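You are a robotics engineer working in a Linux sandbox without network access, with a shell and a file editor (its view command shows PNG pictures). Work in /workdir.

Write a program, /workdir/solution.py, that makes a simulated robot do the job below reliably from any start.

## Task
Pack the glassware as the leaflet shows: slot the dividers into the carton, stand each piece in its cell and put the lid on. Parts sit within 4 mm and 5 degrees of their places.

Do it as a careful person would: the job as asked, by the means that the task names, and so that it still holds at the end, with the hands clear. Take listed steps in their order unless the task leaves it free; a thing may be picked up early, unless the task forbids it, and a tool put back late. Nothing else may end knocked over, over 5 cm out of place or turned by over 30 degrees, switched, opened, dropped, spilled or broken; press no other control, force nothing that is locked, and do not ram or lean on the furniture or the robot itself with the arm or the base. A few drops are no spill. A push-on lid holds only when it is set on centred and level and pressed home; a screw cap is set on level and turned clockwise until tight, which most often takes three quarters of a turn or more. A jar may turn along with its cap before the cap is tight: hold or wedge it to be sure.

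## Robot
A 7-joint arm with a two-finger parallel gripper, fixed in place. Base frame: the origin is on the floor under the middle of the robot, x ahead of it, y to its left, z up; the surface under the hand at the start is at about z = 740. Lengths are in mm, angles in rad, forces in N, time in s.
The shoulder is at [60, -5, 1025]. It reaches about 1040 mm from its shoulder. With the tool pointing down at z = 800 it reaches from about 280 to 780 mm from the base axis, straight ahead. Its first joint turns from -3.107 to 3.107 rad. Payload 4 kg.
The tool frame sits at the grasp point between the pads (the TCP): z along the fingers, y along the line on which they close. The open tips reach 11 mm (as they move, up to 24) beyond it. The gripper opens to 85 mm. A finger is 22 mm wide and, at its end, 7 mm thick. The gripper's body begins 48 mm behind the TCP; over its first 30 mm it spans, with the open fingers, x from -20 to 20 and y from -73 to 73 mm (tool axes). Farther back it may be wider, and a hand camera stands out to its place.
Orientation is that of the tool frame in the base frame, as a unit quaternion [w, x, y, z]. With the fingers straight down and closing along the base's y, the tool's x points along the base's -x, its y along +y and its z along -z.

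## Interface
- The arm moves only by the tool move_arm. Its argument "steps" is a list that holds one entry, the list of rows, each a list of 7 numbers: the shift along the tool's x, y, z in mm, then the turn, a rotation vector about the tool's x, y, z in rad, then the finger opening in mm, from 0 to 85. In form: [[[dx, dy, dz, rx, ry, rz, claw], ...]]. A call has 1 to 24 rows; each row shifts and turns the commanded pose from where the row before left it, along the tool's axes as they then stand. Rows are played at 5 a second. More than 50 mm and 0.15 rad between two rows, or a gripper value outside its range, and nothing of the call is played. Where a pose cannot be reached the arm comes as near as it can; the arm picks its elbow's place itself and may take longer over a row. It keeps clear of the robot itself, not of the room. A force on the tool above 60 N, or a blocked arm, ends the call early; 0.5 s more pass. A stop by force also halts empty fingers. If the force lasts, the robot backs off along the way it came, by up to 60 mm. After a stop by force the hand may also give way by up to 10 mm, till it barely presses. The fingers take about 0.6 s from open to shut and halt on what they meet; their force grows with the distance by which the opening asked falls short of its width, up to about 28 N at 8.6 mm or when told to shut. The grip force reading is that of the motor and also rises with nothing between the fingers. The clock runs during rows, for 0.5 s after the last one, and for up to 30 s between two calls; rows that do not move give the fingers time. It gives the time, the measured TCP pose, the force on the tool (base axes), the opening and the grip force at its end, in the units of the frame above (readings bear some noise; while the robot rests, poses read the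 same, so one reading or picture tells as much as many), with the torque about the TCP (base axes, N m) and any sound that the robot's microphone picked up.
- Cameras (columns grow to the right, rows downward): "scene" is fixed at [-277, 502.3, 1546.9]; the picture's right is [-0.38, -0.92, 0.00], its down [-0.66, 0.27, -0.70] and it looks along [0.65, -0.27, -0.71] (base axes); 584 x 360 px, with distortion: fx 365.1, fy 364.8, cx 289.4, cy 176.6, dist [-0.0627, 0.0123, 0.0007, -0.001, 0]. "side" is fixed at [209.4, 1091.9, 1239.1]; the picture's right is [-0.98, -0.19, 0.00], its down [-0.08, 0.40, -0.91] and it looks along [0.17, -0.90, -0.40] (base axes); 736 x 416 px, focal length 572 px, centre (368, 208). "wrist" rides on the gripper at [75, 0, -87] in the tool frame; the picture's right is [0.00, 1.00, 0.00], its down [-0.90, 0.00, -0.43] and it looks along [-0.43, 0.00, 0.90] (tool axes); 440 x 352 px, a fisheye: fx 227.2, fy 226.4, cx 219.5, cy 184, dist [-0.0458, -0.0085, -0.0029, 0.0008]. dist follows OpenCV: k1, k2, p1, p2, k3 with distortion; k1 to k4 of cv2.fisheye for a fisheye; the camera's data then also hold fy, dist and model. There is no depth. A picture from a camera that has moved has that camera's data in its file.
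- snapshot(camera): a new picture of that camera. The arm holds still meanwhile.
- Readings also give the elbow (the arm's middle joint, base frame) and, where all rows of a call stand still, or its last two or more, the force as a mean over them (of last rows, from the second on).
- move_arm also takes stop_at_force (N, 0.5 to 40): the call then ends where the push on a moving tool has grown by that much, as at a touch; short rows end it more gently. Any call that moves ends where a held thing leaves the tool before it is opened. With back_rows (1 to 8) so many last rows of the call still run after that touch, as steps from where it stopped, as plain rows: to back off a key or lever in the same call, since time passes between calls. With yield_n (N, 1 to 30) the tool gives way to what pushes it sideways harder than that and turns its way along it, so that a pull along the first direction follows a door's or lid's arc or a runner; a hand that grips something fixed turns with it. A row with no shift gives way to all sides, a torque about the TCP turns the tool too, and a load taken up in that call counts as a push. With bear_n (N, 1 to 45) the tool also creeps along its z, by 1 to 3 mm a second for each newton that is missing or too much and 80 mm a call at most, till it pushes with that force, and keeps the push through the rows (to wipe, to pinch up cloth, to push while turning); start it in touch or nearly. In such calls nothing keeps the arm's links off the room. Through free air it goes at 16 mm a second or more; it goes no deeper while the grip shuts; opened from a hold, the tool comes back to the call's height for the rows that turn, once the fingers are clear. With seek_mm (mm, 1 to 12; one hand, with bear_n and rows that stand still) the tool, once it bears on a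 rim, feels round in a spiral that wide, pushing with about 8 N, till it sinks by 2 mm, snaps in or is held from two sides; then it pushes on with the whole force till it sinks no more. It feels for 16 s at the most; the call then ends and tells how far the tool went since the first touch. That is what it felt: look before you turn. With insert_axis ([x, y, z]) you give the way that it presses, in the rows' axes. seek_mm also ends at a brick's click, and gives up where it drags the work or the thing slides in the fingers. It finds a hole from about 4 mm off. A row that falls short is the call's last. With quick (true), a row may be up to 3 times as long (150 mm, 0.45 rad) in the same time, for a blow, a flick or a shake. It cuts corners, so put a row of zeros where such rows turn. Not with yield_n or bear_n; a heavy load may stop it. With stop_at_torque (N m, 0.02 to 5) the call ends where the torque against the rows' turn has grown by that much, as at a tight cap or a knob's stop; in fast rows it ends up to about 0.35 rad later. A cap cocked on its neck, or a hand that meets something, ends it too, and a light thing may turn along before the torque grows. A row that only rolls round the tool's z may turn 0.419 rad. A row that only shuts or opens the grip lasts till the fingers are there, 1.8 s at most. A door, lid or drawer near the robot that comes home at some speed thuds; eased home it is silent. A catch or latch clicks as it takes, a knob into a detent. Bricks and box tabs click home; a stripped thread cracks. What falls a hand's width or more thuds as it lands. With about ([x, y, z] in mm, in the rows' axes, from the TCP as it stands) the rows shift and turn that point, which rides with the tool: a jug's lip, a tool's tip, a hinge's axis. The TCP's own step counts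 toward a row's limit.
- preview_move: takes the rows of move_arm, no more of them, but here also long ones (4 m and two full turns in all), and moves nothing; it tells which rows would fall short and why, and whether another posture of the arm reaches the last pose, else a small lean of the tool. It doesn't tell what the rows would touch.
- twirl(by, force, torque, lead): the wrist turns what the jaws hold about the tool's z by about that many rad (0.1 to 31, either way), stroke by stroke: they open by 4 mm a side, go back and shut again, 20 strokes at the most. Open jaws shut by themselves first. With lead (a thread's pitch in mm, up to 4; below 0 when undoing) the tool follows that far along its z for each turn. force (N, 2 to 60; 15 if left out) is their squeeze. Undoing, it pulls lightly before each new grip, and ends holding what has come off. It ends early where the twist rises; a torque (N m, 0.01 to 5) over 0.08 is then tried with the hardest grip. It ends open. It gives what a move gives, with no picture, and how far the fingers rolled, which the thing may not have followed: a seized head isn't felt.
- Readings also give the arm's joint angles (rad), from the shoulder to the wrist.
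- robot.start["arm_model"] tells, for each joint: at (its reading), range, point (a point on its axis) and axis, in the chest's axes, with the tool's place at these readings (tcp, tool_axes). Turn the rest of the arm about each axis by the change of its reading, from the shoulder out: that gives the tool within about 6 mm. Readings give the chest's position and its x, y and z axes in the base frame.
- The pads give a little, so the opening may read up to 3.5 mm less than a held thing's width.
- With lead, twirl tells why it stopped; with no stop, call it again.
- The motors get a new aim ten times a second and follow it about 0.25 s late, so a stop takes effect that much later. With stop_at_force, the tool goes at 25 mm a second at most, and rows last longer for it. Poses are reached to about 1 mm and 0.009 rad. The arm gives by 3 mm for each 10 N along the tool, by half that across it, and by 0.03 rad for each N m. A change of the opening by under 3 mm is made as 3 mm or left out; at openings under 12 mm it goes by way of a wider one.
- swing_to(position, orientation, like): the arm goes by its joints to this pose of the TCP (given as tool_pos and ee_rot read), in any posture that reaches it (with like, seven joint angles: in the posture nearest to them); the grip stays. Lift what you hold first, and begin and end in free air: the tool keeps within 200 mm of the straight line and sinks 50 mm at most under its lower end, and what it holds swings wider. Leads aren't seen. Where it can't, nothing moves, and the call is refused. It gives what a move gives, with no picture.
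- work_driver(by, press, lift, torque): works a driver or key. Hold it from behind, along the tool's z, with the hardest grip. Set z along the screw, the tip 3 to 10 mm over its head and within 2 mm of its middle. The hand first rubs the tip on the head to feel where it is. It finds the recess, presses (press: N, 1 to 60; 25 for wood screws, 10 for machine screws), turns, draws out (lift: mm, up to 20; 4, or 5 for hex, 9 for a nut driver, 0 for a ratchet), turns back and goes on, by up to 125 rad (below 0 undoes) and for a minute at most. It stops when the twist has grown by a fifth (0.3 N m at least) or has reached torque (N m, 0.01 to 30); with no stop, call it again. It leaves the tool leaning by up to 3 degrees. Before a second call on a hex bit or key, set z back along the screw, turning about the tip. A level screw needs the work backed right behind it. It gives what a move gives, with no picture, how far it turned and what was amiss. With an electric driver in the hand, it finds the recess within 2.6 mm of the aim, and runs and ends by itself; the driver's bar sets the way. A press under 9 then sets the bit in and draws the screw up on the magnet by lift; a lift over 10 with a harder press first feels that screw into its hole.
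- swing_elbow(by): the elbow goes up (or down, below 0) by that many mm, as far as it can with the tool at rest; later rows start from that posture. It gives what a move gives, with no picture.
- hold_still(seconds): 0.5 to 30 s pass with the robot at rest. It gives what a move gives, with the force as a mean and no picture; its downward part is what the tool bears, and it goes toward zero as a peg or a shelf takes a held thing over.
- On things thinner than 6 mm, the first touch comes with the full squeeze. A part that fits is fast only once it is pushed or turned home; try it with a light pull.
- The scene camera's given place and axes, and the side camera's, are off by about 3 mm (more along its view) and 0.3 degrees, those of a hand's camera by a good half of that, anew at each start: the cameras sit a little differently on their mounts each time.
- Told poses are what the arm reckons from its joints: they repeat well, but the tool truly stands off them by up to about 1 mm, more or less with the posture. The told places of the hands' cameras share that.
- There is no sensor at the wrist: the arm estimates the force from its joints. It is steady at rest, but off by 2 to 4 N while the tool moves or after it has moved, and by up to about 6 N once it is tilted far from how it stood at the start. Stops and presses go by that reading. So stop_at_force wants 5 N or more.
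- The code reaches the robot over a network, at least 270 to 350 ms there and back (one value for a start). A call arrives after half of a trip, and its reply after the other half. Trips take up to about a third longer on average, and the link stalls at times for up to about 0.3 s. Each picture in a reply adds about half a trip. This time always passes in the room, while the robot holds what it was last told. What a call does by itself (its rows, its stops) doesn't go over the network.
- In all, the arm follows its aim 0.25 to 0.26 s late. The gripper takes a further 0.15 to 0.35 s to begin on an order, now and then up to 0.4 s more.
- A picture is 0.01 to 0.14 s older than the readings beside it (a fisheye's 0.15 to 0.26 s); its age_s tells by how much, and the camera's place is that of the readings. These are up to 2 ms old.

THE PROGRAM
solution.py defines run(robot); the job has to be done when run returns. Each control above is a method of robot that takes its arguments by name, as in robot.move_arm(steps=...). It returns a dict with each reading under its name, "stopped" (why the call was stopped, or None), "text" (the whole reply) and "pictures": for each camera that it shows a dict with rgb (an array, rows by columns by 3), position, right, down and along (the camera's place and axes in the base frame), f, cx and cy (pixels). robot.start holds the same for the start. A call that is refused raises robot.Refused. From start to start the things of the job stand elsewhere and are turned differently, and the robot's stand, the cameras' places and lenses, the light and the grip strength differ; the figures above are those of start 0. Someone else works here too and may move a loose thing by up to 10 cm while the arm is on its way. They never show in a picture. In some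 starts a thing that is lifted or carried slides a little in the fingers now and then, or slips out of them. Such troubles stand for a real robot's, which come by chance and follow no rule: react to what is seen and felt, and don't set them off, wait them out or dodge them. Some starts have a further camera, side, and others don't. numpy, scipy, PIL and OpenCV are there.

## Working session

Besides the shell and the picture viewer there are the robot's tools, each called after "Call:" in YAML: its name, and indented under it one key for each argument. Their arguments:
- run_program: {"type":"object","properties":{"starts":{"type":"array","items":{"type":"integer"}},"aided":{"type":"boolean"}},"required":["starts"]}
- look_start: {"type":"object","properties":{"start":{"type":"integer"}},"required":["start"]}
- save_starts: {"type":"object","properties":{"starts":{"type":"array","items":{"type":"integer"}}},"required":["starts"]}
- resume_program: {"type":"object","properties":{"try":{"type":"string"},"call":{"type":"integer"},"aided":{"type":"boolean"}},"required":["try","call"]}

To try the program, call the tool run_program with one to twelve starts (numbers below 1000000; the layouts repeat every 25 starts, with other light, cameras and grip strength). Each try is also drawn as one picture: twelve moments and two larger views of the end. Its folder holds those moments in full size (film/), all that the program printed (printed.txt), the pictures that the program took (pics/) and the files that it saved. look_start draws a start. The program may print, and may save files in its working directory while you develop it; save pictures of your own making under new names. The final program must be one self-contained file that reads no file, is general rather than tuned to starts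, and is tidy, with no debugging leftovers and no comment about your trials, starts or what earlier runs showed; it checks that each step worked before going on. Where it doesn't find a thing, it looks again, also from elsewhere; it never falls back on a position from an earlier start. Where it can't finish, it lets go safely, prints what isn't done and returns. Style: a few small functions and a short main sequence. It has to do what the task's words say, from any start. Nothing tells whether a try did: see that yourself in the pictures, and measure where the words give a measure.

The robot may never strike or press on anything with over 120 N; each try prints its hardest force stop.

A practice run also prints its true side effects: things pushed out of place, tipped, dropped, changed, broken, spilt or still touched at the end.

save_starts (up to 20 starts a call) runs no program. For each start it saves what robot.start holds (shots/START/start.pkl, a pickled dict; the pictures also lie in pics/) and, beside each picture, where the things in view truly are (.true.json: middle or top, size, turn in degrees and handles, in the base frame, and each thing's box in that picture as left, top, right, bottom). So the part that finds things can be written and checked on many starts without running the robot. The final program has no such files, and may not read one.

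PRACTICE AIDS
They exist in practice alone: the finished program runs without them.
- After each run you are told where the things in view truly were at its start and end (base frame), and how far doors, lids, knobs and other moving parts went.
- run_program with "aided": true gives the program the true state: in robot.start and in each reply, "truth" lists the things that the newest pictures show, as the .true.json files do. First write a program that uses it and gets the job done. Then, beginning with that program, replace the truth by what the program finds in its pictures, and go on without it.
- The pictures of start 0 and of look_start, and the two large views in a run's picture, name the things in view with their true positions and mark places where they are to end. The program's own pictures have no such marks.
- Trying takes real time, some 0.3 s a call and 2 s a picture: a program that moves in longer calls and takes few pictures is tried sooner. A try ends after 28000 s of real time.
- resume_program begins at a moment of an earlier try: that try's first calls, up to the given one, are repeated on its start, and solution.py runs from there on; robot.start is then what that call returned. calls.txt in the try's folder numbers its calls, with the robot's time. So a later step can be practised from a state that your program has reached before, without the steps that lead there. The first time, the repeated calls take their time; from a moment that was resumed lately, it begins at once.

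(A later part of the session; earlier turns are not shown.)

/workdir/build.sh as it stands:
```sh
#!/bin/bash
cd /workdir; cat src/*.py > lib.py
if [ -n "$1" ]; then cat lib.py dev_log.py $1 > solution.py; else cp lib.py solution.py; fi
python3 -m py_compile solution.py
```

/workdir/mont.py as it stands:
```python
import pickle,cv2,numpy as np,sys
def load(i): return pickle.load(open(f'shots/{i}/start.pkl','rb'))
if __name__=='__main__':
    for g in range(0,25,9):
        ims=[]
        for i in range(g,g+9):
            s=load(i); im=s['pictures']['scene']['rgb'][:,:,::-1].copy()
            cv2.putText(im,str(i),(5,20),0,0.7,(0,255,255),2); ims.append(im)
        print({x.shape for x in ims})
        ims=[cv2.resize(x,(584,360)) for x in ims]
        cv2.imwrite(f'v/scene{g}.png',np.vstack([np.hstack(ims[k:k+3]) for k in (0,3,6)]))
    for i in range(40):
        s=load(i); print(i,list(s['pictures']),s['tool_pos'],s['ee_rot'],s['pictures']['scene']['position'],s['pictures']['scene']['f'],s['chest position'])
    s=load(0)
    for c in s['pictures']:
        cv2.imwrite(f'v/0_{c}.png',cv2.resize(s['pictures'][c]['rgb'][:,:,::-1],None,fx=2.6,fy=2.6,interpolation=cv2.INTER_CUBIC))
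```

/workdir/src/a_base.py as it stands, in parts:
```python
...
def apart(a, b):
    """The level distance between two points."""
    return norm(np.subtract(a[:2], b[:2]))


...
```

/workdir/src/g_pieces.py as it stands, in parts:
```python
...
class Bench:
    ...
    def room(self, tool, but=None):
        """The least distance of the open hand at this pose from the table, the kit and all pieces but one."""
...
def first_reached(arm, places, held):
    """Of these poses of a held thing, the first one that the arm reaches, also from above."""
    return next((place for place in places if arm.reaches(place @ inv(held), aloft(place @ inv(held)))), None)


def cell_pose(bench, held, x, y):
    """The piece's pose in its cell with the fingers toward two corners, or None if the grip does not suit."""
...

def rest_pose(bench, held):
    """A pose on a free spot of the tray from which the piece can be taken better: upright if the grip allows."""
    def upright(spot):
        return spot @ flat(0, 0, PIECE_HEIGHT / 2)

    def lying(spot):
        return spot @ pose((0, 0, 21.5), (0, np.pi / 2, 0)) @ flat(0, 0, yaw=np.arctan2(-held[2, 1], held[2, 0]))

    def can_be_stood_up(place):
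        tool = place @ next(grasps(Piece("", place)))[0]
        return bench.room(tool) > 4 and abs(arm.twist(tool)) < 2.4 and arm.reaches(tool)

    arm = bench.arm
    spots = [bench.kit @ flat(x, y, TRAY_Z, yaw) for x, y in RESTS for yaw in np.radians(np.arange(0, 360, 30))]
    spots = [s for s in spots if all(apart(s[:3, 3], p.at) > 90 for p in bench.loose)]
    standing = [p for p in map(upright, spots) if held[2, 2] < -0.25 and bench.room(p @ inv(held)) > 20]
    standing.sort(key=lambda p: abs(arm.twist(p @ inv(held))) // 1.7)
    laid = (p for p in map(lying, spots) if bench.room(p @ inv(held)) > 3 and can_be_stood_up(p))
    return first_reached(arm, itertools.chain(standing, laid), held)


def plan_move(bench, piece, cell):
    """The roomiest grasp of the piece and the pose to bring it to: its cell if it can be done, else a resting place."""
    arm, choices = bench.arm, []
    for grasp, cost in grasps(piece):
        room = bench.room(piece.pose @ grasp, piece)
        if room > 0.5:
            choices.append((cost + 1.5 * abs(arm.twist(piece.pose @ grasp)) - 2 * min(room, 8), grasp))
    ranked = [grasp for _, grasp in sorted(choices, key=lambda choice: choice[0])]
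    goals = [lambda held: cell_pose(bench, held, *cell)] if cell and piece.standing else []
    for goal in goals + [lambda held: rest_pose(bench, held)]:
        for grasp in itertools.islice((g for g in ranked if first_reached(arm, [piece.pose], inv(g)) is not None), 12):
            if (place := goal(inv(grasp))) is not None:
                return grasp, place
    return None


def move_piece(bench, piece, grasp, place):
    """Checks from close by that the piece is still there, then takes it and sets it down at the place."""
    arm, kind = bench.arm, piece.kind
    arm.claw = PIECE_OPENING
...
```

```bash
cd /workdir && cat src/h*.py src/i*.py; cat dev_log.py; cat t26.py; cat nt.sh; cat dv.py
```

```text
# ---------------------------------------------------------------- the lid

def lid_outline(camera):
    """The silhouette of the lid, whose frame has its origin in the middle of the top and x along the handle."""
    parts = []
    for axis, side in itertools.product((0, 1), (1, -1)):
        out, along = side * np.eye(3)[axis], (LID_HALF[1 - axis] - 8) * np.eye(3)[1 - axis]
        middle = out * LID_HALF[axis] - (0, 0, LID_HEIGHT * (camera @ out > LID_HALF[axis]))
        parts.append(edge(middle - along, middle + along, 24, RISE, -out))
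    return np.vstack(parts)


def fit_lid(view, guess, spread=(8, 8, 4, 0.02, 0.02, 0.06), reaches=(12, 8, 6, 4, 2.5, 2)):
    x, share = fit_edges([view], lid_outline, lambda x, view: guess @ pose(x[:3], x[3:]), spread, reaches,
                         lambda view: view.tint["card"])
    return guess @ pose(x[:3], x[3:]), share


def spot_lid(view, centre):
    """The lid's pose, found by its white handle, and the share of its outline that agrees."""
    yaws, top = np.radians(np.arange(0, 180, 7.5)), TRAY_Z + LID_HEIGHT
    bars = [balanced(beyond < -1, abs(beyond - 9) < 5) for _, beyond in (bar_measures(*HANDLE_HALF, y) for y in yaws)]
    grid = plan_grid(flat(*centre[:2]), 220, 2, top + HANDLE_HEIGHT)
    peaks = figure_peaks(view, np.log(view.rgb[..., 2] + 10), grid, bars, 0.3)
    fits = [fit_lid(view, flat(*point[:2], top, yaws[k])) for point, k in peaks]
    return max(fits, key=lambda fit: fit[1], default=(None, 0))


def find_lid(bench):
    for x, y in LID_LOOKOUTS:
        point = carry(bench.kit, (x, y, TRAY_Z + LID_HEIGHT))
        lid, share = spot_lid(bench.arm.look_at(point, 230), point)
        note('lid', bench.arm, share, lid if lid is None else inv(bench.kit) @ lid)
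        if share > 0.8:
            return lid
    raise Trouble("the lid is not to be seen")


def take_lid(arm, lid):
    """Shuts the fingers on the handle; returns the pose in the tool's frame that the lid takes once it hangs."""
    def grip(lean, roll):
        return pinch(pose((0, 0, HANDLE_HEIGHT - 4), (roll, 0, 0)) @ downward((0, 0, 0), 0, lean), 11, 16)

    ways = sorted((lid, lid @ flat(0, 0, yaw=np.pi)), key=lambda way: abs(arm.twist(way @ grip(0, 0))))
    for roll, lid, lean in itertools.product((0, 0.1, -0.1, 0.2, -0.2, 0.3, -0.3), ways, (0.35, 0.5, 0.65, 0.8)):
        if first_reached(arm, [lid], inv(grip(lean, roll))) is not None:
            break
    else:
        raise Trouble("the lid is out of reach")
    arm.claw = 45.0
    arm.travel(raised(lid @ grip(lean, roll), 40))
    near, share = fit_lid(arm.look(), lid, (3, 3, 1, 0.005, 0.005, 0.02), (6, 4, 2.5, 2))
    note('near', arm, share, inv(lid) @ near, lean, roll)
    if share < 0.6 or norm((near - lid)[:3, 3]) > 6:
        raise Trouble("the lid is not where it was seen")
    arm.take(near @ grip(lean, roll), 16, "lid's handle")
    return inv(grip(lean, 0))


def clear_rack(bench, number):
    """Slides the lid aside if it leaves the fingers no room at this rack."""
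    arm, lid = bench.arm, find_lid(bench)
    rack = carry(inv(lid) @ bench.kit, (*RACKS[number][1:], 0))[:2]
    gap = norm(np.maximum(abs(rack) - LID_HALF, 0))
    if gap < 33:
        take_lid(arm, lid)
        arm.lower(pose(bench.kit[:3, 1] * (39 - gap)) @ arm.aim, 15)
        arm.let_go()


def put_lid(bench):
    """Sets the lid on the carton and presses it home."""
    arm = bench.arm
    held = take_lid(arm, find_lid(bench))
    ways = [bench.kit @ flat(0, 0, LID_SEAT, yaw) for yaw in (0, np.pi)]
    seat = first_reached(arm, sorted(ways, key=lambda way: abs(arm.twist(way @ inv(held)))), held)
    if seat is None:
        raise Trouble("the carton is out of reach with the lid")
    arm.go(raised(arm.aim, 105), step=15)
    for x, y in ((0, 0), (1.5, 1.5), (-1.5, -1.5), (1.5, -1.5), (-1.5, 1.5)):
        arm.go(raised(seat, 82) @ inv(held), step=20)
        arm.check_hold("lid")
        view = arm.look()
        lid, share = fit_lid(view, view.tool @ held)
        note('over', arm, share, inv(view.tool @ held) @ lid)
        if share < 0.6:
            raise Trouble("the lid has turned in the fingers")
        held = inv(view.tool) @ lid
        arm.go(raised(seat, 72) @ flat(x, y) @ inv(held), step=5)
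        short = arm.lower(raised(seat, -2) @ flat(x, y) @ inv(held))
        note('down', arm, short)
        arm.check_hold("lid")
        if short < 10:
            break
    else:
        raise Trouble("the lid does not go down")
    arm.lower(raised(arm.aim, -12), 18)
    arm.let_go()
    arm.rise()
    lid, share = fit_lid(arm.look_at(seat[:3, 3], 200), seat)
    note('end', arm, share, inv(seat) @ lid)
    if share < 0.6 or norm((lid - seat)[:3, 3]) > 4 or norm(turn_of(inv(seat) @ lid)) > 0.04:
        raise Trouble("the lid is not home")


# ---------------------------------------------------------------- the job

def locate_kit(bench):
    bench.kit = LOG['kit'] = calibrate(bench.arm, find_kit(bench.arm))


def place_divider(bench, number):
    if number == len(RACKS) - 1:
        clear_rack(bench, number)
    fit_divider(bench, number)


def view_carton(bench):
    """Views of the carton from both ends, which also renew its place."""
    views = [bench.arm.look_at(carry(bench.kit, (x, 0, RIM_Z)), 150, yaw_of(bench.kit) + yaw)
             for x, yaw in ((-20, 0), (20, np.pi))]
    bench.place_carton(views, len(SLOTS))
    return views


def survey(bench):
    view_carton(bench)
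    for x, y in LOOKOUTS[:4]:
        with suppress(Trouble):
            bench.look_over(carry(bench.kit, (x, y, 0)))


def check_cells(bench):
    views = view_carton(bench)
    for cell in CELLS:
        for view in views:
            cell_filled(bench, view, *cell)


def attempt(bench, step, *args, tries=6):
    """Does a step; after a trouble it puts back what it holds and begins the step anew."""
    for left in reversed(range(tries)):
        try:
            return step(bench, *args)
        except (Trouble, bench.arm.robot.Refused) as e:
            print('%.0f' % bench.arm.state['time'], LOG['tag'], e); note('TROUBLE', bench.arm, e); bench.arm.look()
            bench.arm.put_back()
            if not left:
                raise


def run(robot):
    bench = Bench(Arm(robot))
    LOG['arm'] = bench.arm
    steps = [("finding the carton", locate_kit),
             *((f"divider {k + 1}", place_divider, k) for k in range(len(SLOTS))),
             ("finding the pieces", survey),
             *((f"{cell[0]} {k % 4 + 1}", pack_piece, *cell) for k, cell in enumerate(CELLS)),
             ("checking the cells", check_cells),
             ("the lid", put_lid)]
    try:
      for done, (name, step, *args) in enumerate(steps):
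        try:
            LOG['tag'] = name; note('==', bench.arm, name)
            attempt(bench, step, *args)
        except (Trouble, robot.Refused) as trouble:
            print(f"Stopped: {trouble}. Not done: {name}")
            return
      print("The glassware is packed and the lid is on.")
    finally: dump()


import pickle
LOG = {'views': [], 'notes': []}
_look = Arm.look
def _look2(self):
    r, got = self.robot, {}
    class P:
        def snapshot(s, **k): got.update(r.snapshot(**k)); return got
    self.robot = P()
    try: v = _look(self)
    finally: self.robot = r
    LOG['views'].append(dict(mount=self.mount, tool=self.tool, opening=self.state['grip_width'], claw=self.claw, tag=LOG.get('tag'), aim=self.aim, time=self.state['time'], truth=got.get('truth')))
    v.n = len(LOG['views']) - 1
    return v
Arm.look = _look2
def dump(): pickle.dump(LOG, open('log.pkl', 'wb'))
def note(tag, arm, *a):
    o = []
    for x in a:
        if isinstance(x, np.ndarray) and x.shape == (4, 4): o.append('[%.1f %.1f %.1f | %.0f %.0f %.0f]' % (*x[:3, 3], *(1000 * turn_of(x))))
        elif isinstance(x, (float, np.floating)): o.append('%.2f' % x)
        elif isinstance(x, np.ndarray): o.append(str(x.round(1).tolist()))
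        else: o.append(str(x))
    s = arm.state
    extra = [l for l in s['text'].split('\n') if not l.startswith(('time', 'tool_pos', 'ee_rot', 'wrist_f', 'moment', 'grip_', 'joint', 'elbow', 'chest'))]
    with open('notes.txt', 'a') as f: print('%.0f v%d' % (s['time'], len(LOG['views']) - 1), tag, *o, 'F', s['wrist_force'], 'w', s['grip_width'], *extra, file=f)
exec(open('/workdir/dv.py').read().split("if __name__")[0])
def note(*a): pass
def s(x): return '[%.0f %.0f %.0f | z %.2f %.2f %.2f]' % (*x[:3, 3], *x[:3,2])
KIND={'small beaker':'beaker','cordial glass':'glass','spice jar':'jar'}
def scene(i):
    a=fakearm(i); T=truth(i); t=[t for t in T if t['name'].startswith('long')]
    c=np.mean([x['centre'][:2] for x in t],0); yaw=np.radians(t[0]['yaw'])
    K=flat(*c,0,yaw)@flat(0,170)
    if norm(K[:2,3])<norm(c): K=flat(*c,0,yaw+np.pi)@flat(0,170)
    F=Bench(a); F.kit=K
    for x in T:
        if 'strip' in x['name']: continue
        if x['centre'][2]>780: P=flat(*x['centre'])
        else:
            q=carry(inv(K),x['centre']); P=flat(*x['centre'],yaw_of(K)+(np.pi/2 if q[1]>150 else np.pi))@pose(turn=(0,np.pi/2,0))
        F.loose.append(Piece(KIND[x['name']],P,1))
    return a,K,F
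if __name__=='__main__':
  for i in map(int,sys.argv[1:]):
    a,K,F=scene(i); t0=time.time(); o=[]
    for kind,x,y in CELLS:
        for n in range(4):
            P=[p for p in F.loose if p.kind==kind]
            if not P: break
            p=min(P,key=lambda p:500*(not p.standing)+norm(p.at-K[:3,3]))
            plan=plan_move(F,p,(x,y))
            if plan is None: o.append('FAIL'); F.loose=[q for q in F.loose if q is not p]; break
            g,pl=plan; room=F.room(p.pose@g,p); F.loose=[q for q in F.loose if q is not p]
            if apart(pl[:3,3],carry(K,(x,y,0)))<10: o.append('%s%d/%d'%(kind[0],round(10*np.arccos(min(1,-g[2,2]))),min(room,9))); F.packed.append(Piece(kind,pl)); break
            o.append('%s>%s'%('L' if not p.standing else 'S', ('U' if pl[2,2]>.7 else 'L')+str(carry(inv(K),pl[:3,3])[:2].round().astype(int)))); F.loose.append(Piece(kind,pl,1))
    print(i,'%.0fs'%(time.time()-t0),*o)
#!/bin/bash
# nt.sh run N : last N notes, short
tail -n ${2:-15} runs/$1/notes.txt | sed 's/mean force.*//; s/tool \[[^]]*\]//; s/grasp \[[^]]*\]//; s/stopped in row.*/STOP/' | cut -c1-${3:-150}
exec(open('/workdir/lib.py').read())
import pickle,glob,json,m,sys,time
from mont import load
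from tr import truth
np.set_printoptions(suppress=True,linewidth=200,precision=3)
def getrun(name,fixed=True):
    d=glob.glob(f'/workdir/runs/{name}*')[0] if '_' not in name else '/workdir/runs/'+name
    L=pickle.load(open(d+'/log.pkl','rb')); F=sorted(glob.glob(d+'/pics/*_wrist.png'),key=lambda f:int(f.split('/')[-1].split('_')[0]))[1:]
    F=F[len(F)-len(L['views']):]
    V=[]
    for n,(f,e) in enumerate(zip(F,L['views'])):
        j=json.load(open(f[:-3]+'json')); j=j.get('camera',j) if isinstance(j.get('camera'),dict) else j
        p={k:(np.array(v) if isinstance(v,list) else v) for k,v in j.items()}; p['rgb']=cv2.imread(f)[:,:,::-1].copy()
        if 'fix' in e:
            P=View(p).pose@L['views'][-1]['fix']; T=e.get('tool',e['aim']); v=View(p,T,inv(T)@P,e['opening'])
        else: v=View(p,e['tool'],L['views'][-1]['mount'] if fixed else e['mount'],e['opening'])
        pass; v.tag=e['tag']; v.n=n; v.e=e; V.append(v)
    L['start']=int(d.split('start')[-1])
    return L,V
def bgr(v,s=1):
    im=cv2.resize(v.cam['rgb'][:,:,::-1].copy(),None,fx=s,fy=s,interpolation=cv2.INTER_CUBIC); cv2.putText(im,f'{v.n} {v.tag}',(3,16),0,0.5,(0,255,255),1); return im
def dots(im,v,P,s=1,c=(0,255,255)):
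    for p in v.project(np.asarray(P).reshape(-1,3)): cv2.circle(im,tuple(int(round(x*16)) for x in (p+.5)*s-.5),12,c,-1,cv2.LINE_AA,4)
    return im
def fakearm(i):
    class R: start=load(i%25)
    return Arm(R)
if __name__=='__main__':
    L,V=getrun(sys.argv[1]); m.mont([bgr(V[i]) for i in eval(sys.argv[2]) if i<len(V)],'v/a.png',int(sys.argv[3]),float(sys.argv[4]))
```

```bash
cd /workdir && python3 - <<'EOF'
import re
p='src/g_pieces.py'; s=open(p).read()
s=s.replace('''def rest_pose(bench, held):''','''def rest_pose(bench, held, piece):''')
s=s.replace("return bench.room(tool) > 4 and","return bench.room(tool, piece) > 4 and")
s=s.replace('''    spots = [s for s in spots if all(apart(s[:3, 3], p.at) > 90 for p in bench.loose)]
    standing = [p for p in map(upright, spots) if held[2, 2] < -0.25 and bench.room(p @ inv(held)) > 20]''','''    spots = [s for s in spots if all(apart(s[:3, 3], p.at) > 90 for p in bench.loose if p is not piece or p.standing)]
    standing = [p for p in map(upright, spots) if held[2, 2] < -0.25 and bench.room(p @ inv(held), piece) > 20]''')
s=s.replace("if bench.room(p @ inv(held)) > 3 and can_be_stood_up(p))","if bench.room(p @ inv(held), piece) > 3 and can_be_stood_up(p))")
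s=s.replace('''    ranked = [grasp for _, grasp in sorted(choices, key=lambda choice: choice[0])]
    goals = [lambda held: cell_pose(bench, held, *cell)] if cell and piece.standing else []
    for goal in goals + [lambda held: rest_pose(bench, held)]:
        for grasp in itertools.islice((g for g in ranked if first_reached(arm, [piece.pose], inv(g)) is not None), 12):
            if (place := goal(inv(grasp))) is not None:
                return grasp, place
    return None
''','''    goals = [lambda held: cell_pose(bench, held, *cell)] if cell and piece.standing else []
    for goal in goals + [lambda held: rest_pose(bench, held, piece)]:
        slants_tried = set()
        for _, grasp in sorted(choices, key=lambda choice: choice[0]):
            slant = tuple(grasp[2, :3].round(2))
            if slant not in slants_tried and first_reached(arm, [piece.pose], inv(grasp)) is not None:
                slants_tried.add(slant)
                if (place := goal(inv(grasp))) is not None:
                    return grasp, place
    return None
''')
open(p,'w').write(s)
EOF
./build.sh x_none.py && python3 t26.py $(seq 0 24)
```

```text
0 2s j0/9 j0/9 j0/8 g0/9 g0/9 g0/9 g0/9 b0/9 b0/9 b0/9 b0/9
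1 3s j0/9 j0/9 j1/9 g0/9 g0/9 g0/9 g0/9 b1/9 b0/9 b0/9 b0/9
2 3s j0/9 j0/9 j0/9 g1/8 g2/9 g1/8 g0/9 b2/9 b0/9 b0/9 b0/9
3 3s j0/9 L>L[   0 -175] L>U[   0 -175] j0/9 L>U[   0 -175] j0/9 g1/9 g0/9 g0/9 g0/9 b2/9 b0/9 b0/9 b0/9
4 2s j0/9 L>L[   0 -175] L>U[   0 -175] j0/9 L>U[   0 -175] j0/9 g0/9 g0/9 g0/9 g0/9 b0/9 b0/9 b0/9 b0/9
5 2s j0/7 j0/9 j0/9 g0/9 g0/9 g0/9 g0/9 b0/9 b0/9 b0/9 b0/9
6 3s j0/9 j0/9 L>U[   0 -175] j0/9 g0/9 g0/9 g0/9 L>L[   0 -175] L>U[   0 -175] g0/9 b1/9 b0/9 b0/9 b0/9
7 3s j0/9 j0/9 j0/9 g0/9 g0/9 g0/9 L>L[   0 -175] L>U[   0 -175] g0/9 b0/9 b0/9 b0/9 b0/9
8 3s j0/9 j0/9 j2/9 g0/9 g0/9 g0/9 L>L[   0 -175] L>U[   0 -175] g0/9 b0/9 b0/9 b0/9 b0/9
9 2s j0/9 j0/9 j0/9 g0/8 g0/9 g0/9 g0/9 b0/9 b0/9 b0/9 b0/9
10 2s j0/9 j0/9 j0/9 g0/9 g0/9 g0/9 g0/9 b1/9 b0/9 b0/9 b0/9
11 3s j0/9 j0/9 j0/9 g1/9 g0/9 g1/9 L>L[   0 -175] L>U[   0 -175] g0/9 b1/9 b1/9 b0/9 b0/9
12 2s j0/9 j0/9 j0/9 g0/9 g0/9 g0/9 L>L[   0 -175] L>U[   0 -175] g0/9 b0/9 b0/9 b0/9 b0/9
13 2s j0/9 j0/9 L>U[   0 -175] j0/9 g0/8 g0/9 g0/9 g0/9 b1/9 b0/9 b0/9 b0/9
14 2s j0/9 j0/9 j0/9 g0/9 g0/9 g0/9 g0/9 b1/9 b0/9 b0/9 b0/9
15 2s j0/9 j0/9 j0/9 g0/8 g0/9 g0/9 L>U[   0 -175] g0/9 b0/9 b0/9 b0/9 b0/9
16 2s j0/8 j0/9 L>U[   0 -175] j0/9 g0/9 g0/9 g0/9 L>L[   0 -175] L>U[   0 -175] g0/9 b0/9 b0/9 b0/9 b0/9
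17 3s j0/9 j0/9 j0/9 g0/9 g0/9 g0/9 L>L[   0 -175] L>U[   0 -175] g0/9 b0/9 b0/9 b0/9 b0/9
18 3s j0/9 j0/9 j0/9 g0/9 g0/9 L>L[   0 -175] L>U[   0 -175] g0/9 L>U[   0 -175] g0/9 b0/9 b0/9 b0/9 b0/9
19 3s j0/9 j0/9 j0/9 g0/9 g0/9 L>L[   0 -175] L>U[   0 -175] g0/9 L>U[   0 -175] g0/9 b0/8 b0/9 b0/9 b0/9
20 3s j0/9 j0/9 j0/9 g0/9 g0/9 L>L[   0 -175] L>U[   0 -175] g0/9 L>U[   0 -175] g0/9 b0/9 b0/9 b0/9 b0/9
21 2s j0/9 j0/8 j0/9 g0/8 g0/9 g0/9 g0/9 b0/9 b0/9 b0/9 b0/9
22 3s j0/9 j0/9 L>U[   0 -175] j0/9 g0/9 g0/9 g0/9 L>L[   0 -175] L>U[   0 -175] g0/9 b0/9 b0/9 b0/9 b0/9
23 3s j0/9 j0/9 L>U[   0 -175] j0/9 g1/9 g0/9 L>L[   0 -175] L>U[   0 -175] g0/9 L>U[   0 -175] g0/9 b2/9 b0/9 b0/9 b0/9
24 3s j0/9 j0/9 j0/9 g0/9 g0/9 g0/9 g0/9 b0/9 b0/9 b0/9 b0/9
```

Call:
run_program:
  starts: [123,117,103,120,222,305,408,519]
  aided: true

```text
start 123: the program crashed; ended at 867 s after 441 calls; force stops 0; side effects: none; picture: runs/015_start123/film.png
truly, at the start (base frame, mm): long divider strip middle [530.0, 78.0, 782.0], turned -45.0 degrees; long divider strip middle [559.0, 106.0, 782.0], turned -45.0 degrees; short divider strip middle [725.0, -131.0, 782.0], turned -45.0 degrees; short divider strip middle [750.0, -106.0, 782.0], turned -45.0 degrees; short divider strip middle [774.0, -81.0, 782.0], turned -45.0 degrees; small beaker middle [419.0, 197.0, 792.0], turned 13.0 degrees; small beaker middle [460.0, 283.0, 792.0], turned -45.0 degrees; small beaker middle [516.0, 339.0, 792.0], turned -45.0 degrees; small beaker middle [573.0, 396.0, 792.0], turned -45.0 degrees; cordial glass middle [276.0, 557.0, 761.0], turned -144.0 degrees; cordial glass middle [344.0, 387.0, 792.0], turned -10.0 degrees; cordial glass middle [442.0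, 391.0, 792.0], turned -40.0 degrees; cordial glass middle [591.0, 568.0, 762.0], turned 135.0 degrees; spice jar middle [340.0, 615.0, 762.0], turned 46.0 degrees; spice jar middle [506.0, 443.0, 792.0], turned -152.0 degrees; spice jar middle [403.0, 453.0, 792.0], turned -45.0 degrees
truly, at the end (base frame, mm): long divider strip middle [645.0, 193.0, 786.0], turned -45.0 degrees; long divider strip middle [685.0, 233.0, 786.0], turned -45.0 degrees; short divider strip middle [665.0, 213.0, 786.0], turned 45.0 degrees; short divider strip middle [624.0, 253.0, 786.0], turned 45.0 degrees; short divider strip middle [706.0, 173.0, 786.0], turned 45.0 degrees; small beaker middle [564.0, 233.0, 796.0], turned -17.0 degrees; small beaker middle [644.0, 313.0, 796.0], turned -75.0 degrees; small beaker middle [765.0, 193.0, 796.0], turned -75.0 degrees; small beaker middle [685.0, 111.0, 796.0], turned -90.0 degrees; cordial glass middle [605.0, 193.0, 796.0], turned 42.0 degrees; cordial glass middle [645.0, 153.0, 796.0], turned -75.0 degrees; cordial glass middle [725.0, 233.0, 796.0], turned -84.0 degrees; cordial glass middle [685.0, 273.0, 796.0], turned 165.0 degrees; spice jar middle [604.0, 273.0, 796.0], turned -75.0 degrees; spice jar middle [725.0, 152.0, 796.0], turned 163.0 degrees; spice jar middle [685.0, 193.0, 796.0], turned -102.0 degrees
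92 divider 2 the arm was stopped on its way
474 glass 2 the glass is not where it was seen
The glassware is packed and the lid is on.
Traceback (most recent call last):
  File "solution.py", line 1082, in run
    finally: dump()
             ~~~~^^
  File "solution.py", line 1099, in dump
    def dump(): pickle.dump(LOG, open('log.pkl', 'wb'))
                ~~~~~~~~~~~^^^^^^^^^^^^^^^^^^^^^^^^^^^^
_pickle.PicklingError: Can't pickle <class '<run_path>.Arm'>: import of module '<run_path>' failed

start 117: the program crashed; ended at 1501 s after 783 calls; force stops 0; side effects: none; picture: runs/015_start117/film.png
truly, at the start (base frame, mm): long divider strip middle [495.0, 42.0, 782.0], turned -45.0 degrees; long divider strip middle [523.0, 71.0, 782.0], turned -45.0 degrees; short divider strip middle [689.0, -166.0, 782.0], turned -45.0 degrees; short divider strip middle [714.0, -141.0, 782.0], turned -45.0 degrees; short divider strip middle [739.0, -117.0, 782.0], turned -45.0 degrees; small beaker middle [368.0, 191.0, 792.0], turned -45.0 degrees; small beaker middle [414.0, 255.0, 792.0], turned 58.0 degrees; small beaker middle [481.0, 304.0, 792.0], turned -45.0 degrees; small beaker middle [553.0, 389.0, 792.0], turned -41.0 degrees; cordial glass middle [262.0, 415.0, 792.0], turned 38.0 degrees; cordial glass middle [474.0, 621.0, 762.0], turned -39.0 degrees; cordial glass middle [424.0, 361.0, 792.0], turned -45.0 degrees; cordial glass middle [497.0, 453.0, 792.0], turned -4.0 degrees; spice jar middle [286.0, 212.0, 792.0], turned 123.0 degrees; spice jar middle [311.0, 361.0, 792.0], turned -45.0 degrees; spice jar middle [368.0, 417.0, 792.0], turned -45.0 degrees
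truly, at the end (base frame, mm): long divider strip middle [610.0, 158.0, 786.0], turned -45.0 degrees; long divider strip middle [650.0, 199.0, 786.0], turned -45.0 degrees; short divider strip middle [630.0, 179.0, 786.0], turned 45.0 degrees; short divider strip middle [589.0, 219.0, 786.0], turned 45.0 degrees; short divider strip middle [670.0, 139.0, 786.0], turned 45.0 degrees; small beaker middle [648.0, 78.0, 796.0], turned -75.0 degrees; small beaker middle [609.0, 279.0, 796.0], turned 28.0 degrees; small beaker middle [728.0, 159.0, 796.0], turned -75.0 degrees; small beaker middle [553.0, 389.0, 792.0], turned -41.0 degrees; cordial glass middle [649.0, 239.0, 796.0], turned -22.0 degrees; cordial glass middle [568.0, 158.0, 796.0], turned -33.0 degrees; cordial glass middle [689.0, 198.0, 796.0], turned -90.0 degrees; cordial glass middle [609.0, 118.0, 796.0], turned -49.0 degrees; spice jar middle [649.0, 158.0, 796.0], turned 78.0 degrees; spice jar middle [608.0, 199.0, 796.0], turned -105.0 degrees; spice jar middle [688.0, 118.0, 796.0], turned -105.0 degrees
314 jar 2 the jar is not where it was seen
781 beaker 3 no further beaker is to be seen
866 beaker 3 no further beaker is to be seen
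947 beaker 3 no further beaker is to be seen
1123 beaker 4 no further beaker is to be seen
1200 beaker 4 no further beaker is to be seen
1278 beaker 4 no further beaker is to be seen
1351 beaker 4 no further beaker is to be seen
1424 beaker 4 no further beaker is to be seen
1499 beaker 4 no further beaker is to be seen
Stopped: no further beaker is to be seen. Not done: beaker 4
Traceback (most recent call last):
  File "solution.py", line 1082, in run
    finally: dump()
             ~~~~^^
  File "solution.py", line 1099, in dump
    def dump(): pickle.dump(LOG, open('log.pkl', 'wb'))
                ~~~~~~~~~~~^^^^^^^^^^^^^^^^^^^^^^^^^^^^
_pickle.PicklingError: Can't pickle <class '<run_path>.Arm'>: import of module '<run_path>' failed

start 103: the program crashed; ended at 866 s after 429 calls; force stops 0; side effects: none; picture: runs/015_start103/film.png
truly, at the start (base frame, mm): long divider strip middle [530.0, 78.0, 782.0], turned -45.0 degrees; long divider strip middle [559.0, 106.0, 782.0], turned -45.0 degrees; short divider strip middle [725.0, -131.0, 782.0], turned -45.0 degrees; short divider strip middle [750.0, -106.0, 782.0], turned -45.0 degrees; short divider strip middle [774.0, -81.0, 782.0], turned -45.0 degrees; small beaker middle [425.0, 220.0, 792.0], turned 63.0 degrees; small beaker middle [460.0, 283.0, 792.0], turned -45.0 degrees; small beaker middle [507.0, 343.0, 792.0], turned -91.0 degrees; small beaker middle [573.0, 396.0, 792.0], turned -45.0 degrees; cordial glass middle [233.0, 344.0, 792.0], turned -103.0 degrees; cordial glass middle [403.0, 339.0, 792.0], turned -45.0 degrees; cordial glass middle [344.0, 407.0, 792.0], turned -136.0 degrees; cordial glass middle [516.0, 453.0, 792.0], turned -45.0 degrees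; spice jar middle [239.0, 503.0, 762.0], turned -132.0 degrees; spice jar middle [594.0, 553.0, 762.0], turned 135.0 degrees; spice jar middle [448.0, 429.0, 792.0], turned -158.0 degrees
truly, at the end (base frame, mm): long divider strip middle [646.0, 192.0, 786.0], turned -45.0 degrees; long divider strip middle [686.0, 232.0, 786.0], turned -45.0 degrees; short divider strip middle [666.0, 213.0, 786.0], turned 45.0 degrees; short divider strip middle [625.0, 252.0, 786.0], turned 45.0 degrees; short divider strip middle [706.0, 172.0, 786.0], turned 45.0 degrees; small beaker middle [565.0, 230.0, 796.0], turned 38.0 degrees; small beaker middle [686.0, 111.0, 796.0], turned -75.0 degrees; small beaker middle [644.0, 313.0, 796.0], turned -121.0 degrees; small beaker middle [766.0, 193.0, 796.0], turned -90.0 degrees; cordial glass middle [607.0, 192.0, 796.0], turned -162.0 degrees; cordial glass middle [646.0, 151.0, 796.0], turned -90.0 degrees; cordial glass middle [685.0, 271.0, 796.0], turned 165.0 degrees; cordial glass middle [725.0, 233.0, 796.0], turned -90.0 degrees; spice jar middle [604.0, 272.0, 796.0], turned 178.0 degrees; spice jar middle [644.0, 232.0, 796.0], turned 130.0 degrees; spice jar middle [725.0, 152.0, 796.0], turned 157.0 degrees
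813 the lid the arm was stopped on its way
The glassware is packed and the lid is on.
Traceback (most recent call last):
  File "solution.py", line 1082, in run
    finally: dump()
             ~~~~^^
  File "solution.py", line 1099, in dump
    def dump(): pickle.dump(LOG, open('log.pkl', 'wb'))
                ~~~~~~~~~~~^^^^^^^^^^^^^^^^^^^^^^^^^^^^
_pickle.PicklingError: Can't pickle <class '<run_path>.Arm'>: import of module '<run_path>' failed

start 120: the program crashed; ended at 879 s after 401 calls; force stops 0; side effects: none; picture: runs/015_start120/film.png
truly, at the start (base frame, mm): long divider strip middle [495.0, 42.0, 782.0], turned -45.0 degrees; long divider strip middle [523.0, 71.0, 782.0], turned -45.0 degrees; short divider strip middle [689.0, -166.0, 782.0], turned -45.0 degrees; short divider strip middle [714.0, -141.0, 782.0], turned -45.0 degrees; short divider strip middle [739.0, -117.0, 782.0], turned -45.0 degrees; small beaker middle [353.0, 162.0, 792.0], turned 107.0 degrees; small beaker middle [445.0, 246.0, 792.0], turned 104.0 degrees; small beaker middle [495.0, 308.0, 792.0], turned 115.0 degrees; small beaker middle [555.0, 371.0, 792.0], turned -2.0 degrees; cordial glass middle [167.0, 464.0, 762.0], turned -134.0 degrees; cordial glass middle [368.0, 304.0, 792.0], turned -45.0 degrees; cordial glass middle [420.0, 375.0, 792.0], turned -67.0 degrees; cordial glass middle [595.0, 504.0, 762.0], turned -60.0 degrees; spice jar middle [392.0, 519.0, 792.0], turned -150.0 degrees; spice jar middle [311.0, 361.0, 792.0], turned -45.0 degrees; spice jar middle [368.0, 417.0, 792.0], turned -45.0 degrees
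truly, at the end (base frame, mm): long divider strip middle [609.0, 157.0, 786.0], turned -45.0 degrees; long divider strip middle [649.0, 198.0, 786.0], turned -45.0 degrees; short divider strip middle [629.0, 177.0, 786.0], turned 45.0 degrees; short divider strip middle [589.0, 218.0, 786.0], turned 45.0 degrees; short divider strip middle [670.0, 138.0, 786.0], turned 45.0 degrees; small beaker middle [353.0, 162.0, 792.0], turned 107.0 degrees; small beaker middle [445.0, 246.0, 792.0], turned 104.0 degrees; small beaker middle [495.0, 308.0, 792.0], turned 115.0 degrees; small beaker middle [555.0, 371.0, 792.0], turned -2.0 degrees; cordial glass middle [160.0, 464.0, 762.0], turned -135.0 degrees; cordial glass middle [609.0, 117.0, 796.0], turned -90.0 degrees; cordial glass middle [690.0, 198.0, 796.0], turned -111.0 degrees; cordial glass middle [650.0, 239.0, 796.0], turned -122.0 degrees; spice jar middle [568.0, 238.0, 796.0], turned 150.0 degrees; spice jar middle [608.0, 198.0, 796.0], turned -105.0 degrees; spice jar middle [649.0, 158.0, 796.0], turned -135.0 degrees
445 glass 3 the way to the glass is blocked
584 glass 4 the glass does not go down
640 glass 4 the glass does not go down
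694 glass 4 the glass does not go down
748 glass 4 the glass does not go down
802 glass 4 the glass does not go down
856 glass 4 the glass does not go down
Stopped: the glass does not go down. Not done: glass 4
Traceback (most recent call last):
  File "solution.py", line 1082, in run
    finally: dump()
             ~~~~^^
  File "solution.py", line 1099, in dump
    def dump(): pickle.dump(LOG, open('log.pkl', 'wb'))
                ~~~~~~~~~~~^^^^^^^^^^^^^^^^^^^^^^^^^^^^
_pickle.PicklingError: Can't pickle <class '<run_path>.Arm'>: import of module '<run_path>' failed

start 222: the program crashed; ended at 807 s after 397 calls; force stops 0; side effects: none; picture: runs/015_start222/film.png
truly, at the start (base frame, mm): long divider strip middle [460.0, 148.0, 782.0], turned -45.0 degrees; long divider strip middle [488.0, 177.0, 782.0], turned -45.0 degrees; short divider strip middle [654.0, -60.0, 782.0], turned -45.0 degrees; short divider strip middle [679.0, -35.0, 782.0], turned -45.0 degrees; short divider strip middle [704.0, -11.0, 782.0], turned -45.0 degrees; small beaker middle [311.0, 260.0, 792.0], turned -160.0 degrees; small beaker middle [403.0, 325.0, 792.0], turned 53.0 degrees; small beaker middle [458.0, 395.0, 792.0], turned 65.0 degrees; small beaker middle [502.0, 467.0, 792.0], turned -45.0 degrees; cordial glass middle [179.0, 395.0, 792.0], turned -168.0 degrees; cordial glass middle [332.0, 410.0, 792.0], turned -45.0 degrees; cordial glass middle [424.0, 494.0, 792.0], turned 38.0 degrees; cordial glass middle [475.0, 695.0, 761.0], turned 126.0 degrees; spice jar middle [165.0, 579.0, 762.0], turned -137.0 degrees; spice jar middle [276.0, 467.0, 792.0], turned -45.0 degrees; spice jar middle [332.0, 523.0, 792.0], turned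 -45.0 degrees
truly, at the end (base frame, mm): long divider strip middle [575.0, 264.0, 786.0], turned -45.0 degrees; long divider strip middle [615.0, 304.0, 786.0], turned -45.0 degrees; short divider strip middle [595.0, 284.0, 786.0], turned 45.0 degrees; short divider strip middle [555.0, 325.0, 786.0], turned 45.0 degrees; short divider strip middle [635.0, 243.0, 786.0], turned 45.0 degrees; small beaker middle [492.0, 304.0, 796.0], turned 155.0 degrees; small beaker middle [577.0, 384.0, 796.0], turned 23.0 degrees; small beaker middle [697.0, 263.0, 796.0], turned 20.0 degrees; small beaker middle [614.0, 182.0, 796.0], turned -90.0 degrees; cordial glass middle [615.0, 344.0, 796.0], turned 116.0 degrees; cordial glass middle [574.0, 223.0, 796.0], turned -105.0 degrees; cordial glass middle [655.0, 305.0, 796.0], turned -22.0 degrees; cordial glass middle [534.0, 263.0, 796.0], turned 72.0 degrees; spice jar middle [534.0, 344.0, 796.0], turned 87.0 degrees; spice jar middle [574.0, 304.0, 796.0], turned -105.0 degrees; spice jar middle [654.0, 223.0, 796.0], turned -105.0 degrees
The glassware is packed and the lid is on.
Traceback (most recent call last):
  File "solution.py", line 1082, in run
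    finally: dump()
             ~~~~^^
  File "solution.py", line 1099, in dump
    def dump(): pickle.dump(LOG, open('log.pkl', 'wb'))
                ~~~~~~~~~~~^^^^^^^^^^^^^^^^^^^^^^^^^^^^
_pickle.PicklingError: Can't pickle <class '<run_path>.Arm'>: import of module '<run_path>' failed

start 305: the program crashed; ended at 839 s after 420 calls; force stops 0; side effects: none; picture: runs/015_start305/film.png
truly, at the start (base frame, mm): long divider strip middle [460.0, 148.0, 782.0], turned -45.0 degrees; long divider strip middle [488.0, 177.0, 782.0], turned -45.0 degrees; short divider strip middle [654.0, -60.0, 782.0], turned -45.0 degrees; short divider strip middle [679.0, -35.0, 782.0], turned -45.0 degrees; short divider strip middle [704.0, -11.0, 782.0], turned -45.0 degrees; small beaker middle [332.0, 297.0, 792.0], turned -45.0 degrees; small beaker middle [389.0, 354.0, 792.0], turned -45.0 degrees; small beaker middle [473.0, 402.0, 792.0], turned -47.0 degrees; small beaker middle [502.0, 467.0, 792.0], turned -45.0 degrees; cordial glass middle [287.0, 346.0, 792.0], turned -59.0 degrees; cordial glass middle [332.0, 410.0, 792.0], turned -45.0 degrees; cordial glass middle [390.0, 485.0, 792.0], turned -15.0 degrees; cordial glass middle [445.0, 523.0, 792.0], turned -45.0 degrees; spice jar middle [155.0, 424.0, 792.0], turned 136.0 degrees; spice jar middle [289.0, 469.0, 792.0], turned -157.0 degrees; spice jar middle [332.0, 523.0, 792.0], turned -45.0 degrees
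truly, at the end (base frame, mm): long divider strip middle [575.0, 262.0, 786.0], turned -45.0 degrees; long divider strip middle [615.0, 303.0, 786.0], turned -45.0 degrees; short divider strip middle [595.0, 282.0, 786.0], turned 45.0 degrees; short divider strip middle [555.0, 322.0, 786.0], turned 45.0 degrees; short divider strip middle [636.0, 242.0, 786.0], turned 45.0 degrees; small beaker middle [493.0, 303.0, 796.0], turned -90.0 degrees; small beaker middle [576.0, 383.0, 796.0], turned -90.0 degrees; small beaker middle [696.0, 263.0, 796.0], turned -92.0 degrees; small beaker middle [615.0, 182.0, 796.0], turned -90.0 degrees; cordial glass middle [534.0, 262.0, 796.0], turned -149.0 degrees; cordial glass middle [615.0, 343.0, 796.0], turned -105.0 degrees; cordial glass middle [574.0, 222.0, 796.0], turned -75.0 degrees; cordial glass middle [655.0, 303.0, 796.0], turned -105.0 degrees; spice jar middle [534.0, 343.0, 796.0], turned 61.0 degrees; spice jar middle [614.0, 262.0, 796.0], turned 140.0 degrees; spice jar middle [654.0, 223.0, 796.0], turned -101.0 degrees
94 divider 2 the arm was stopped on its way
149 divider 3 the divider has slid in the fingers
376 jar 2 the arm was stopped on its way
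783 the lid the arm was stopped on its way
The glassware is packed and the lid is on.
Traceback (most recent call last):
  File "solution.py", line 1082, in run
    finally: dump()
             ~~~~^^
  File "solution.py", line 1099, in dump
    def dump(): pickle.dump(LOG, open('log.pkl', 'wb'))
                ~~~~~~~~~~~^^^^^^^^^^^^^^^^^^^^^^^^^^^^
_pickle.PicklingError: Can't pickle <class '<run_path>.Arm'>: import of module '<run_path>' failed

start 408: the program crashed; ended at 443 s after 237 calls; force stops 0; side effects: none; picture: runs/015_start408/film.png
truly, at the start (base frame, mm): long divider strip middle [460.0, 148.0, 782.0], turned -45.0 degrees; long divider strip middle [488.0, 177.0, 782.0], turned -45.0 degrees; short divider strip middle [654.0, -60.0, 782.0], turned -45.0 degrees; short divider strip middle [679.0, -35.0, 782.0], turned -45.0 degrees; short divider strip middle [704.0, -11.0, 782.0], turned -45.0 degrees; small beaker middle [303.0, 267.0, 792.0], turned -32.0 degrees; small beaker middle [380.0, 336.0, 792.0], turned 54.0 degrees; small beaker middle [445.0, 410.0, 792.0], turned -45.0 degrees; small beaker middle [502.0, 467.0, 792.0], turned -45.0 degrees; cordial glass middle [224.0, 380.0, 792.0], turned 35.0 degrees; cordial glass middle [332.0, 410.0, 792.0], turned -45.0 degrees; cordial glass middle [389.0, 467.0, 792.0], turned -45.0 degrees; cordial glass middle [519.0, 646.0, 762.0], turned -45.0 degrees; spice jar middle [361.0, 671.0, 792.0], turned -64.0 degrees; spice jar middle [250.0, 492.0, 792.0], turned 92.0 degrees; spice jar middle [332.0, 523.0, 792.0], turned -45.0 degrees
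truly, at the end (base frame, mm): long divider strip middle [574.0, 262.0, 786.0], turned -45.0 degrees; long divider strip middle [615.0, 303.0, 786.0], turned -45.0 degrees; short divider strip middle [594.0, 282.0, 786.0], turned 45.0 degrees; short divider strip middle [554.0, 322.0, 786.0], turned 45.0 degrees; short divider strip middle [636.0, 242.0, 786.0], turned 45.0 degrees; small beaker middle [303.0, 267.0, 792.0], turned -32.0 degrees; small beaker middle [380.0, 336.0, 792.0], turned 54.0 degrees; small beaker middle [445.0, 410.0, 792.0], turned -45.0 degrees; small beaker middle [472.0, 159.0, 792.0], turned -90.0 degrees; cordial glass middle [224.0, 380.0, 792.0], turned 35.0 degrees; cordial glass middle [332.0, 410.0, 792.0], turned -45.0 degrees; cordial glass middle [461.0, 500.0, 792.0], turned -36.0 degrees; cordial glass middle [519.0, 646.0, 762.0], turned -45.0 degrees; spice jar middle [574.0, 302.0, 796.0], turned -124.0 degrees; spice jar middle [614.0, 262.0, 796.0], turned 17.0 degrees; spice jar middle [655.0, 222.0, 796.0], turned -104.0 degrees
388 jar 4 the glass is not where it was seen
398 jar 4 the glass is not where it was seen
408 jar 4 the glass is not where it was seen
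419 jar 4 the glass is not where it was seen
430 jar 4 the glass is not where it was seen
441 jar 4 the glass is not where it was seen
Stopped: the glass is not where it was seen. Not done: jar 4
Traceback (most recent call last):
  File "solution.py", line 1082, in run
    finally: dump()
             ~~~~^^
  File "solution.py", line 1099, in dump
    def dump(): pickle.dump(LOG, open('log.pkl', 'wb'))
                ~~~~~~~~~~~^^^^^^^^^^^^^^^^^^^^^^^^^^^^
_pickle.PicklingError: Can't pickle <class '<run_path>.Arm'>: import of module '<run_path>' failed

start 519: the program crashed; ended at 829 s after 410 calls; force stops 0; side effects: none; picture: runs/015_start519/film.png
truly, at the start (base frame, mm): long divider strip middle [424.0, 113.0, 782.0], turned -45.0 degrees; long divider strip middle [453.0, 141.0, 782.0], turned -45.0 degrees; short divider strip middle [619.0, -95.0, 782.0], turned -45.0 degrees; short divider strip middle [643.0, -71.0, 782.0], turned -45.0 degrees; short divider strip middle [668.0, -46.0, 782.0], turned -45.0 degrees; small beaker middle [274.0, 249.0, 792.0], turned 113.0 degrees; small beaker middle [354.0, 318.0, 792.0], turned -45.0 degrees; small beaker middle [410.0, 375.0, 792.0], turned -45.0 degrees; small beaker middle [481.0, 403.0, 792.0], turned -138.0 degrees; cordial glass middle [104.0, 524.0, 762.0], turned 40.0 degrees; cordial glass middle [297.0, 375.0, 792.0], turned -45.0 degrees; cordial glass middle [343.0, 428.0, 792.0], turned -5.0 degrees; cordial glass middle [430.0, 665.0, 762.0], turned 134.0 degrees; spice jar middle [163.0, 363.0, 792.0], turned 37.0 degrees; spice jar middle [228.0, 435.0, 792.0], turned -176.0 degrees; spice jar middle [297.0, 488.0, 792.0], turned -45.0 degrees
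truly, at the end (base frame, mm): long divider strip middle [539.0, 227.0, 786.0], turned -45.0 degrees; long divider strip middle [579.0, 267.0, 786.0], turned -45.0 degrees; short divider strip middle [518.0, 287.0, 786.0], turned 46.0 degrees; short divider strip middle [599.0, 207.0, 786.0], turned 45.0 degrees; small beaker middle [457.0, 267.0, 796.0], turned 69.0 degrees; small beaker middle [539.0, 348.0, 796.0], turned -90.0 degrees; small beaker middle [578.0, 146.0, 796.0], turned -90.0 degrees; small beaker middle [660.0, 228.0, 796.0], turned -137.0 degrees; cordial glass middle [499.0, 227.0, 796.0], turned -66.0 degrees; cordial glass middle [539.0, 187.0, 796.0], turned -105.0 degrees; cordial glass middle [618.0, 267.0, 796.0], turned -65.0 degrees; cordial glass middle [579.0, 308.0, 796.0], turned -164.0 degrees; spice jar middle [497.0, 308.0, 796.0], turned -38.0 degrees; spice jar middle [539.0, 267.0, 796.0], turned 109.0 degrees; spice jar middle [618.0, 189.0, 796.0], turned -105.0 degrees; spice jar middle [579.0, 227.0, 796.0], turned -104.0 degrees
195 divider 5 the divider has slid in the fingers
The glassware is packed and the lid is on.
Traceback (most recent call last):
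  File "solution.py", line 1082, in run
    finally: dump()
             ~~~~^^
  File "solution.py", line 1099, in dump
    def dump(): pickle.dump(LOG, open('log.pkl', 'wb'))
                ~~~~~~~~~~~^^^^^^^^^^^^^^^^^^^^^^^^^^^^
_pickle.PicklingError: Can't pickle <class '<run_path>.Arm'>: import of module '<run_path>' failed
```

```bash
cd /workdir && sed -i "s/^def dump(): pickle.dump(LOG, open/def dump(): LOG.pop('arm', 0); pickle.dump(LOG, open/" dev_log.py && ls -la runs/015_start120 && head -c 1200 runs/015_start120/calls.txt; ls runs/015_start120/pics | head -8; cat runs/015_start120/pics/$(ls runs/015_start120/pics | grep wrist.json | sed -n 3p); for s in 123 103 305; do echo == $s; grep -B3 -A1 -E "SHORT.*(None|\] [a-z])" runs/015_start$s/notes.txt | grep -B2 -A1 "TROUBLE" | cut -c1-330; done
```

```text
total 1824
drwxr-xr-x  4 agent agent    4096 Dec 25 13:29 .
drwxr-xr-x 39 agent agent    4096 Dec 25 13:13 ..
-rw-r--r--  1 agent agent    8266 Jan  1  1970 calls.txt
drwxr-xr-x  2 agent agent    4096 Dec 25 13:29 film
-rw-r--r--  1 agent agent 1556411 Jan  1  1970 film.png
-rw-r--r--  1 agent agent  196828 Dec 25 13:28 log.pkl
-rw-r--r--  1 agent agent   13639 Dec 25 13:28 notes.txt
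drwxr-xr-x  2 agent agent   12288 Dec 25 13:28 pics
-rw-r--r--  1 agent agent     917 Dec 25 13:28 printed.txt
-rw-r--r--  1 agent agent   52622 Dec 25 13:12 solution.py
1 10.4 s swing_to
2 10.7 s snapshot
3 19.1 s swing_to
4 20.1 s move_arm
5 20.4 s snapshot
6 26.4 s swing_to
7 27.4 s move_arm
8 27.8 s snapshot
9 30.8 s swing_to
10 31.8 s move_arm
11 32.2 s snapshot
12 35.8 s swing_to
13 36.8 s move_arm
14 37.1 s snapshot
15 43.1 s swing_to
16 44.1 s move_arm
17 44.4 s snapshot
18 48.1 s swing_to
19 49.4 s move_arm
20 49.7 s snapshot
21 51.7 s move_arm
22 54.1 s move_arm
23 55.7 s move_arm
24 56.0 s snapshot
25 58.5 s move_arm
26 60.9 s move_arm
27 62.5 s move_arm
28 62.8 s snapshot
29 64.7 s move_arm
30 68.3 s move_arm
31 69.5 s move_arm
32 72.5 s move_arm
33 74.0 s move_arm
34 76.2 s move_arm
35 76.5 s snapshot
36 79.8 s swing_to
37 81.5 s move_arm
38 81.8 s snapshot
39 83.8 s move_arm
40 86.2 s move_arm
41 87.7 s move_arm
42 88.0 s snapshot
43 90.4 s move_arm
44 92.8 s move_arm
45 94.4 s move_arm
46 94.7 s snapshot
47 96.6 s move_arm
48 100.2 s move_arm
49 101.4 s move_arm
50 104.5 s move_arm
51 105.9 s move_arm
52 108.1 s move_arm
53 108.5 s snapshot
54 111.5 s swing_to
55 112.7 s move_arm
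56 113.0 s snapshot
57 115.0 s move_arm
58 117.5 s move_arm
59 118.9 s move_arm
60 119.2 s snapshot
61 121.6 s move_arm
62 125.2 s move_arm
63 126.8 s move_000_scene.json
000_scene.png
000_side.json
000_side.png
000_wrist.json
000_wrist.png
003_wrist.json
003_wrist.png
{"position": [565.9, 243.6, 1020.1], "right": [0.7105, 0.7037, -0.0036], "down": [0.6366, -0.6407, 0.4293], "along": [0.2998, -0.3072, -0.9031], "f": 227.2, "cx": 219.5, "cy": 184.0, "fy": 226.4, "dist": [-0.0458, -0.0085, -0.0029, 0.0008], "model": "fisheye", "age_s": 0.171}== 123
83 v10 rack 1.00 [-0.4 -189.9 810.0 | 0 0 0] F [0.6, 0.2, 0.0] w 85.0
92 v11 SHORT [-16.8 0.3 44.5 | 1 -0 1] stopped in row 5: the held thing left the tool; the commanded pose is now the measured one F [0.3, 0.0, -0.7] w 0.0 stopped in row 5: the held thing left the tool; the commanded pose is now the measured one
92 v11 TROUBLE the arm was stopped on its way F [0.3, 0.0, -0.7] w 0.0 stopped in row 5: the held thing left the tool; the commanded pose is now the measured one
--
== 103
809 v99 SHORT [7.3 -0.5 -11.5 | 3 13 7] None F [-6.2, -2.1, 16.9] w 16.0
813 v99 SHORT [-6.8 -0.7 10.0 | -7 -13 -2] None F [-1.6, -0.5, -0.3] w 30.4
813 v99 TROUBLE the arm was stopped on its way F [-1.6, -0.5, -0.3] w 30.4
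--
== 305
85 v10 rack 1.00 [0.1 -190.1 810.0 | 0 0 1] F [-2.1, -0.8, -0.1] w 85.2
94 v11 SHORT [-16.6 -0.4 45.9 | 3 -3 -1] stopped in row 5: the held thing left the tool; the commanded pose is now the measured one F [-0.3, -0.6, 0.0] w 0.0 stopped in row 5: the held thing left the tool; the commanded pose is now the measured one
94 v11 TROUBLE the arm was stopped on its way F [-0.3, -0.6, 0.0] w 0.0 stopped in row 5: the held thing left the tool; the commanded pose is now the measured one
--
--
368 v46 near 0.93 [0.8 0.0 -0.3 | 0 -1 -0] grasp [-349.0 -83.5 834.7 | -1913 -2492 -0] F [-0.9, -0.2, -0.1] w 62.4
376 v46 SHORT [-0.5 0.1 30.3 | 4 -3 -0] stopped in row 5: the held thing left the tool; the commanded pose is now the measured one F [-0.6, 0.6, -0.4] w 28.4 stopped in row 5: the held thing left the tool; the commanded pose is now the measured one
376 v46 TROUBLE the arm was stopped on its way F [-0.6, 0.6, -0.4] w 28.4 stopped in row 5: the held thing left the tool; the commanded pose is now the measured one
--
--
779 v96 SHORT [3.7 -0.5 -12.9 | 1 9 4] None F [-3.5, -3.8, 18.0] w 16.0
783 v96 SHORT [-4.2 0.0 11.9 | -4 -7 -3] None F [-1.0, -1.4, 0.5] w 30.0
783 v96 TROUBLE the arm was stopped on its way F [-1.0, -1.4, 0.5] w 30.0
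--
```

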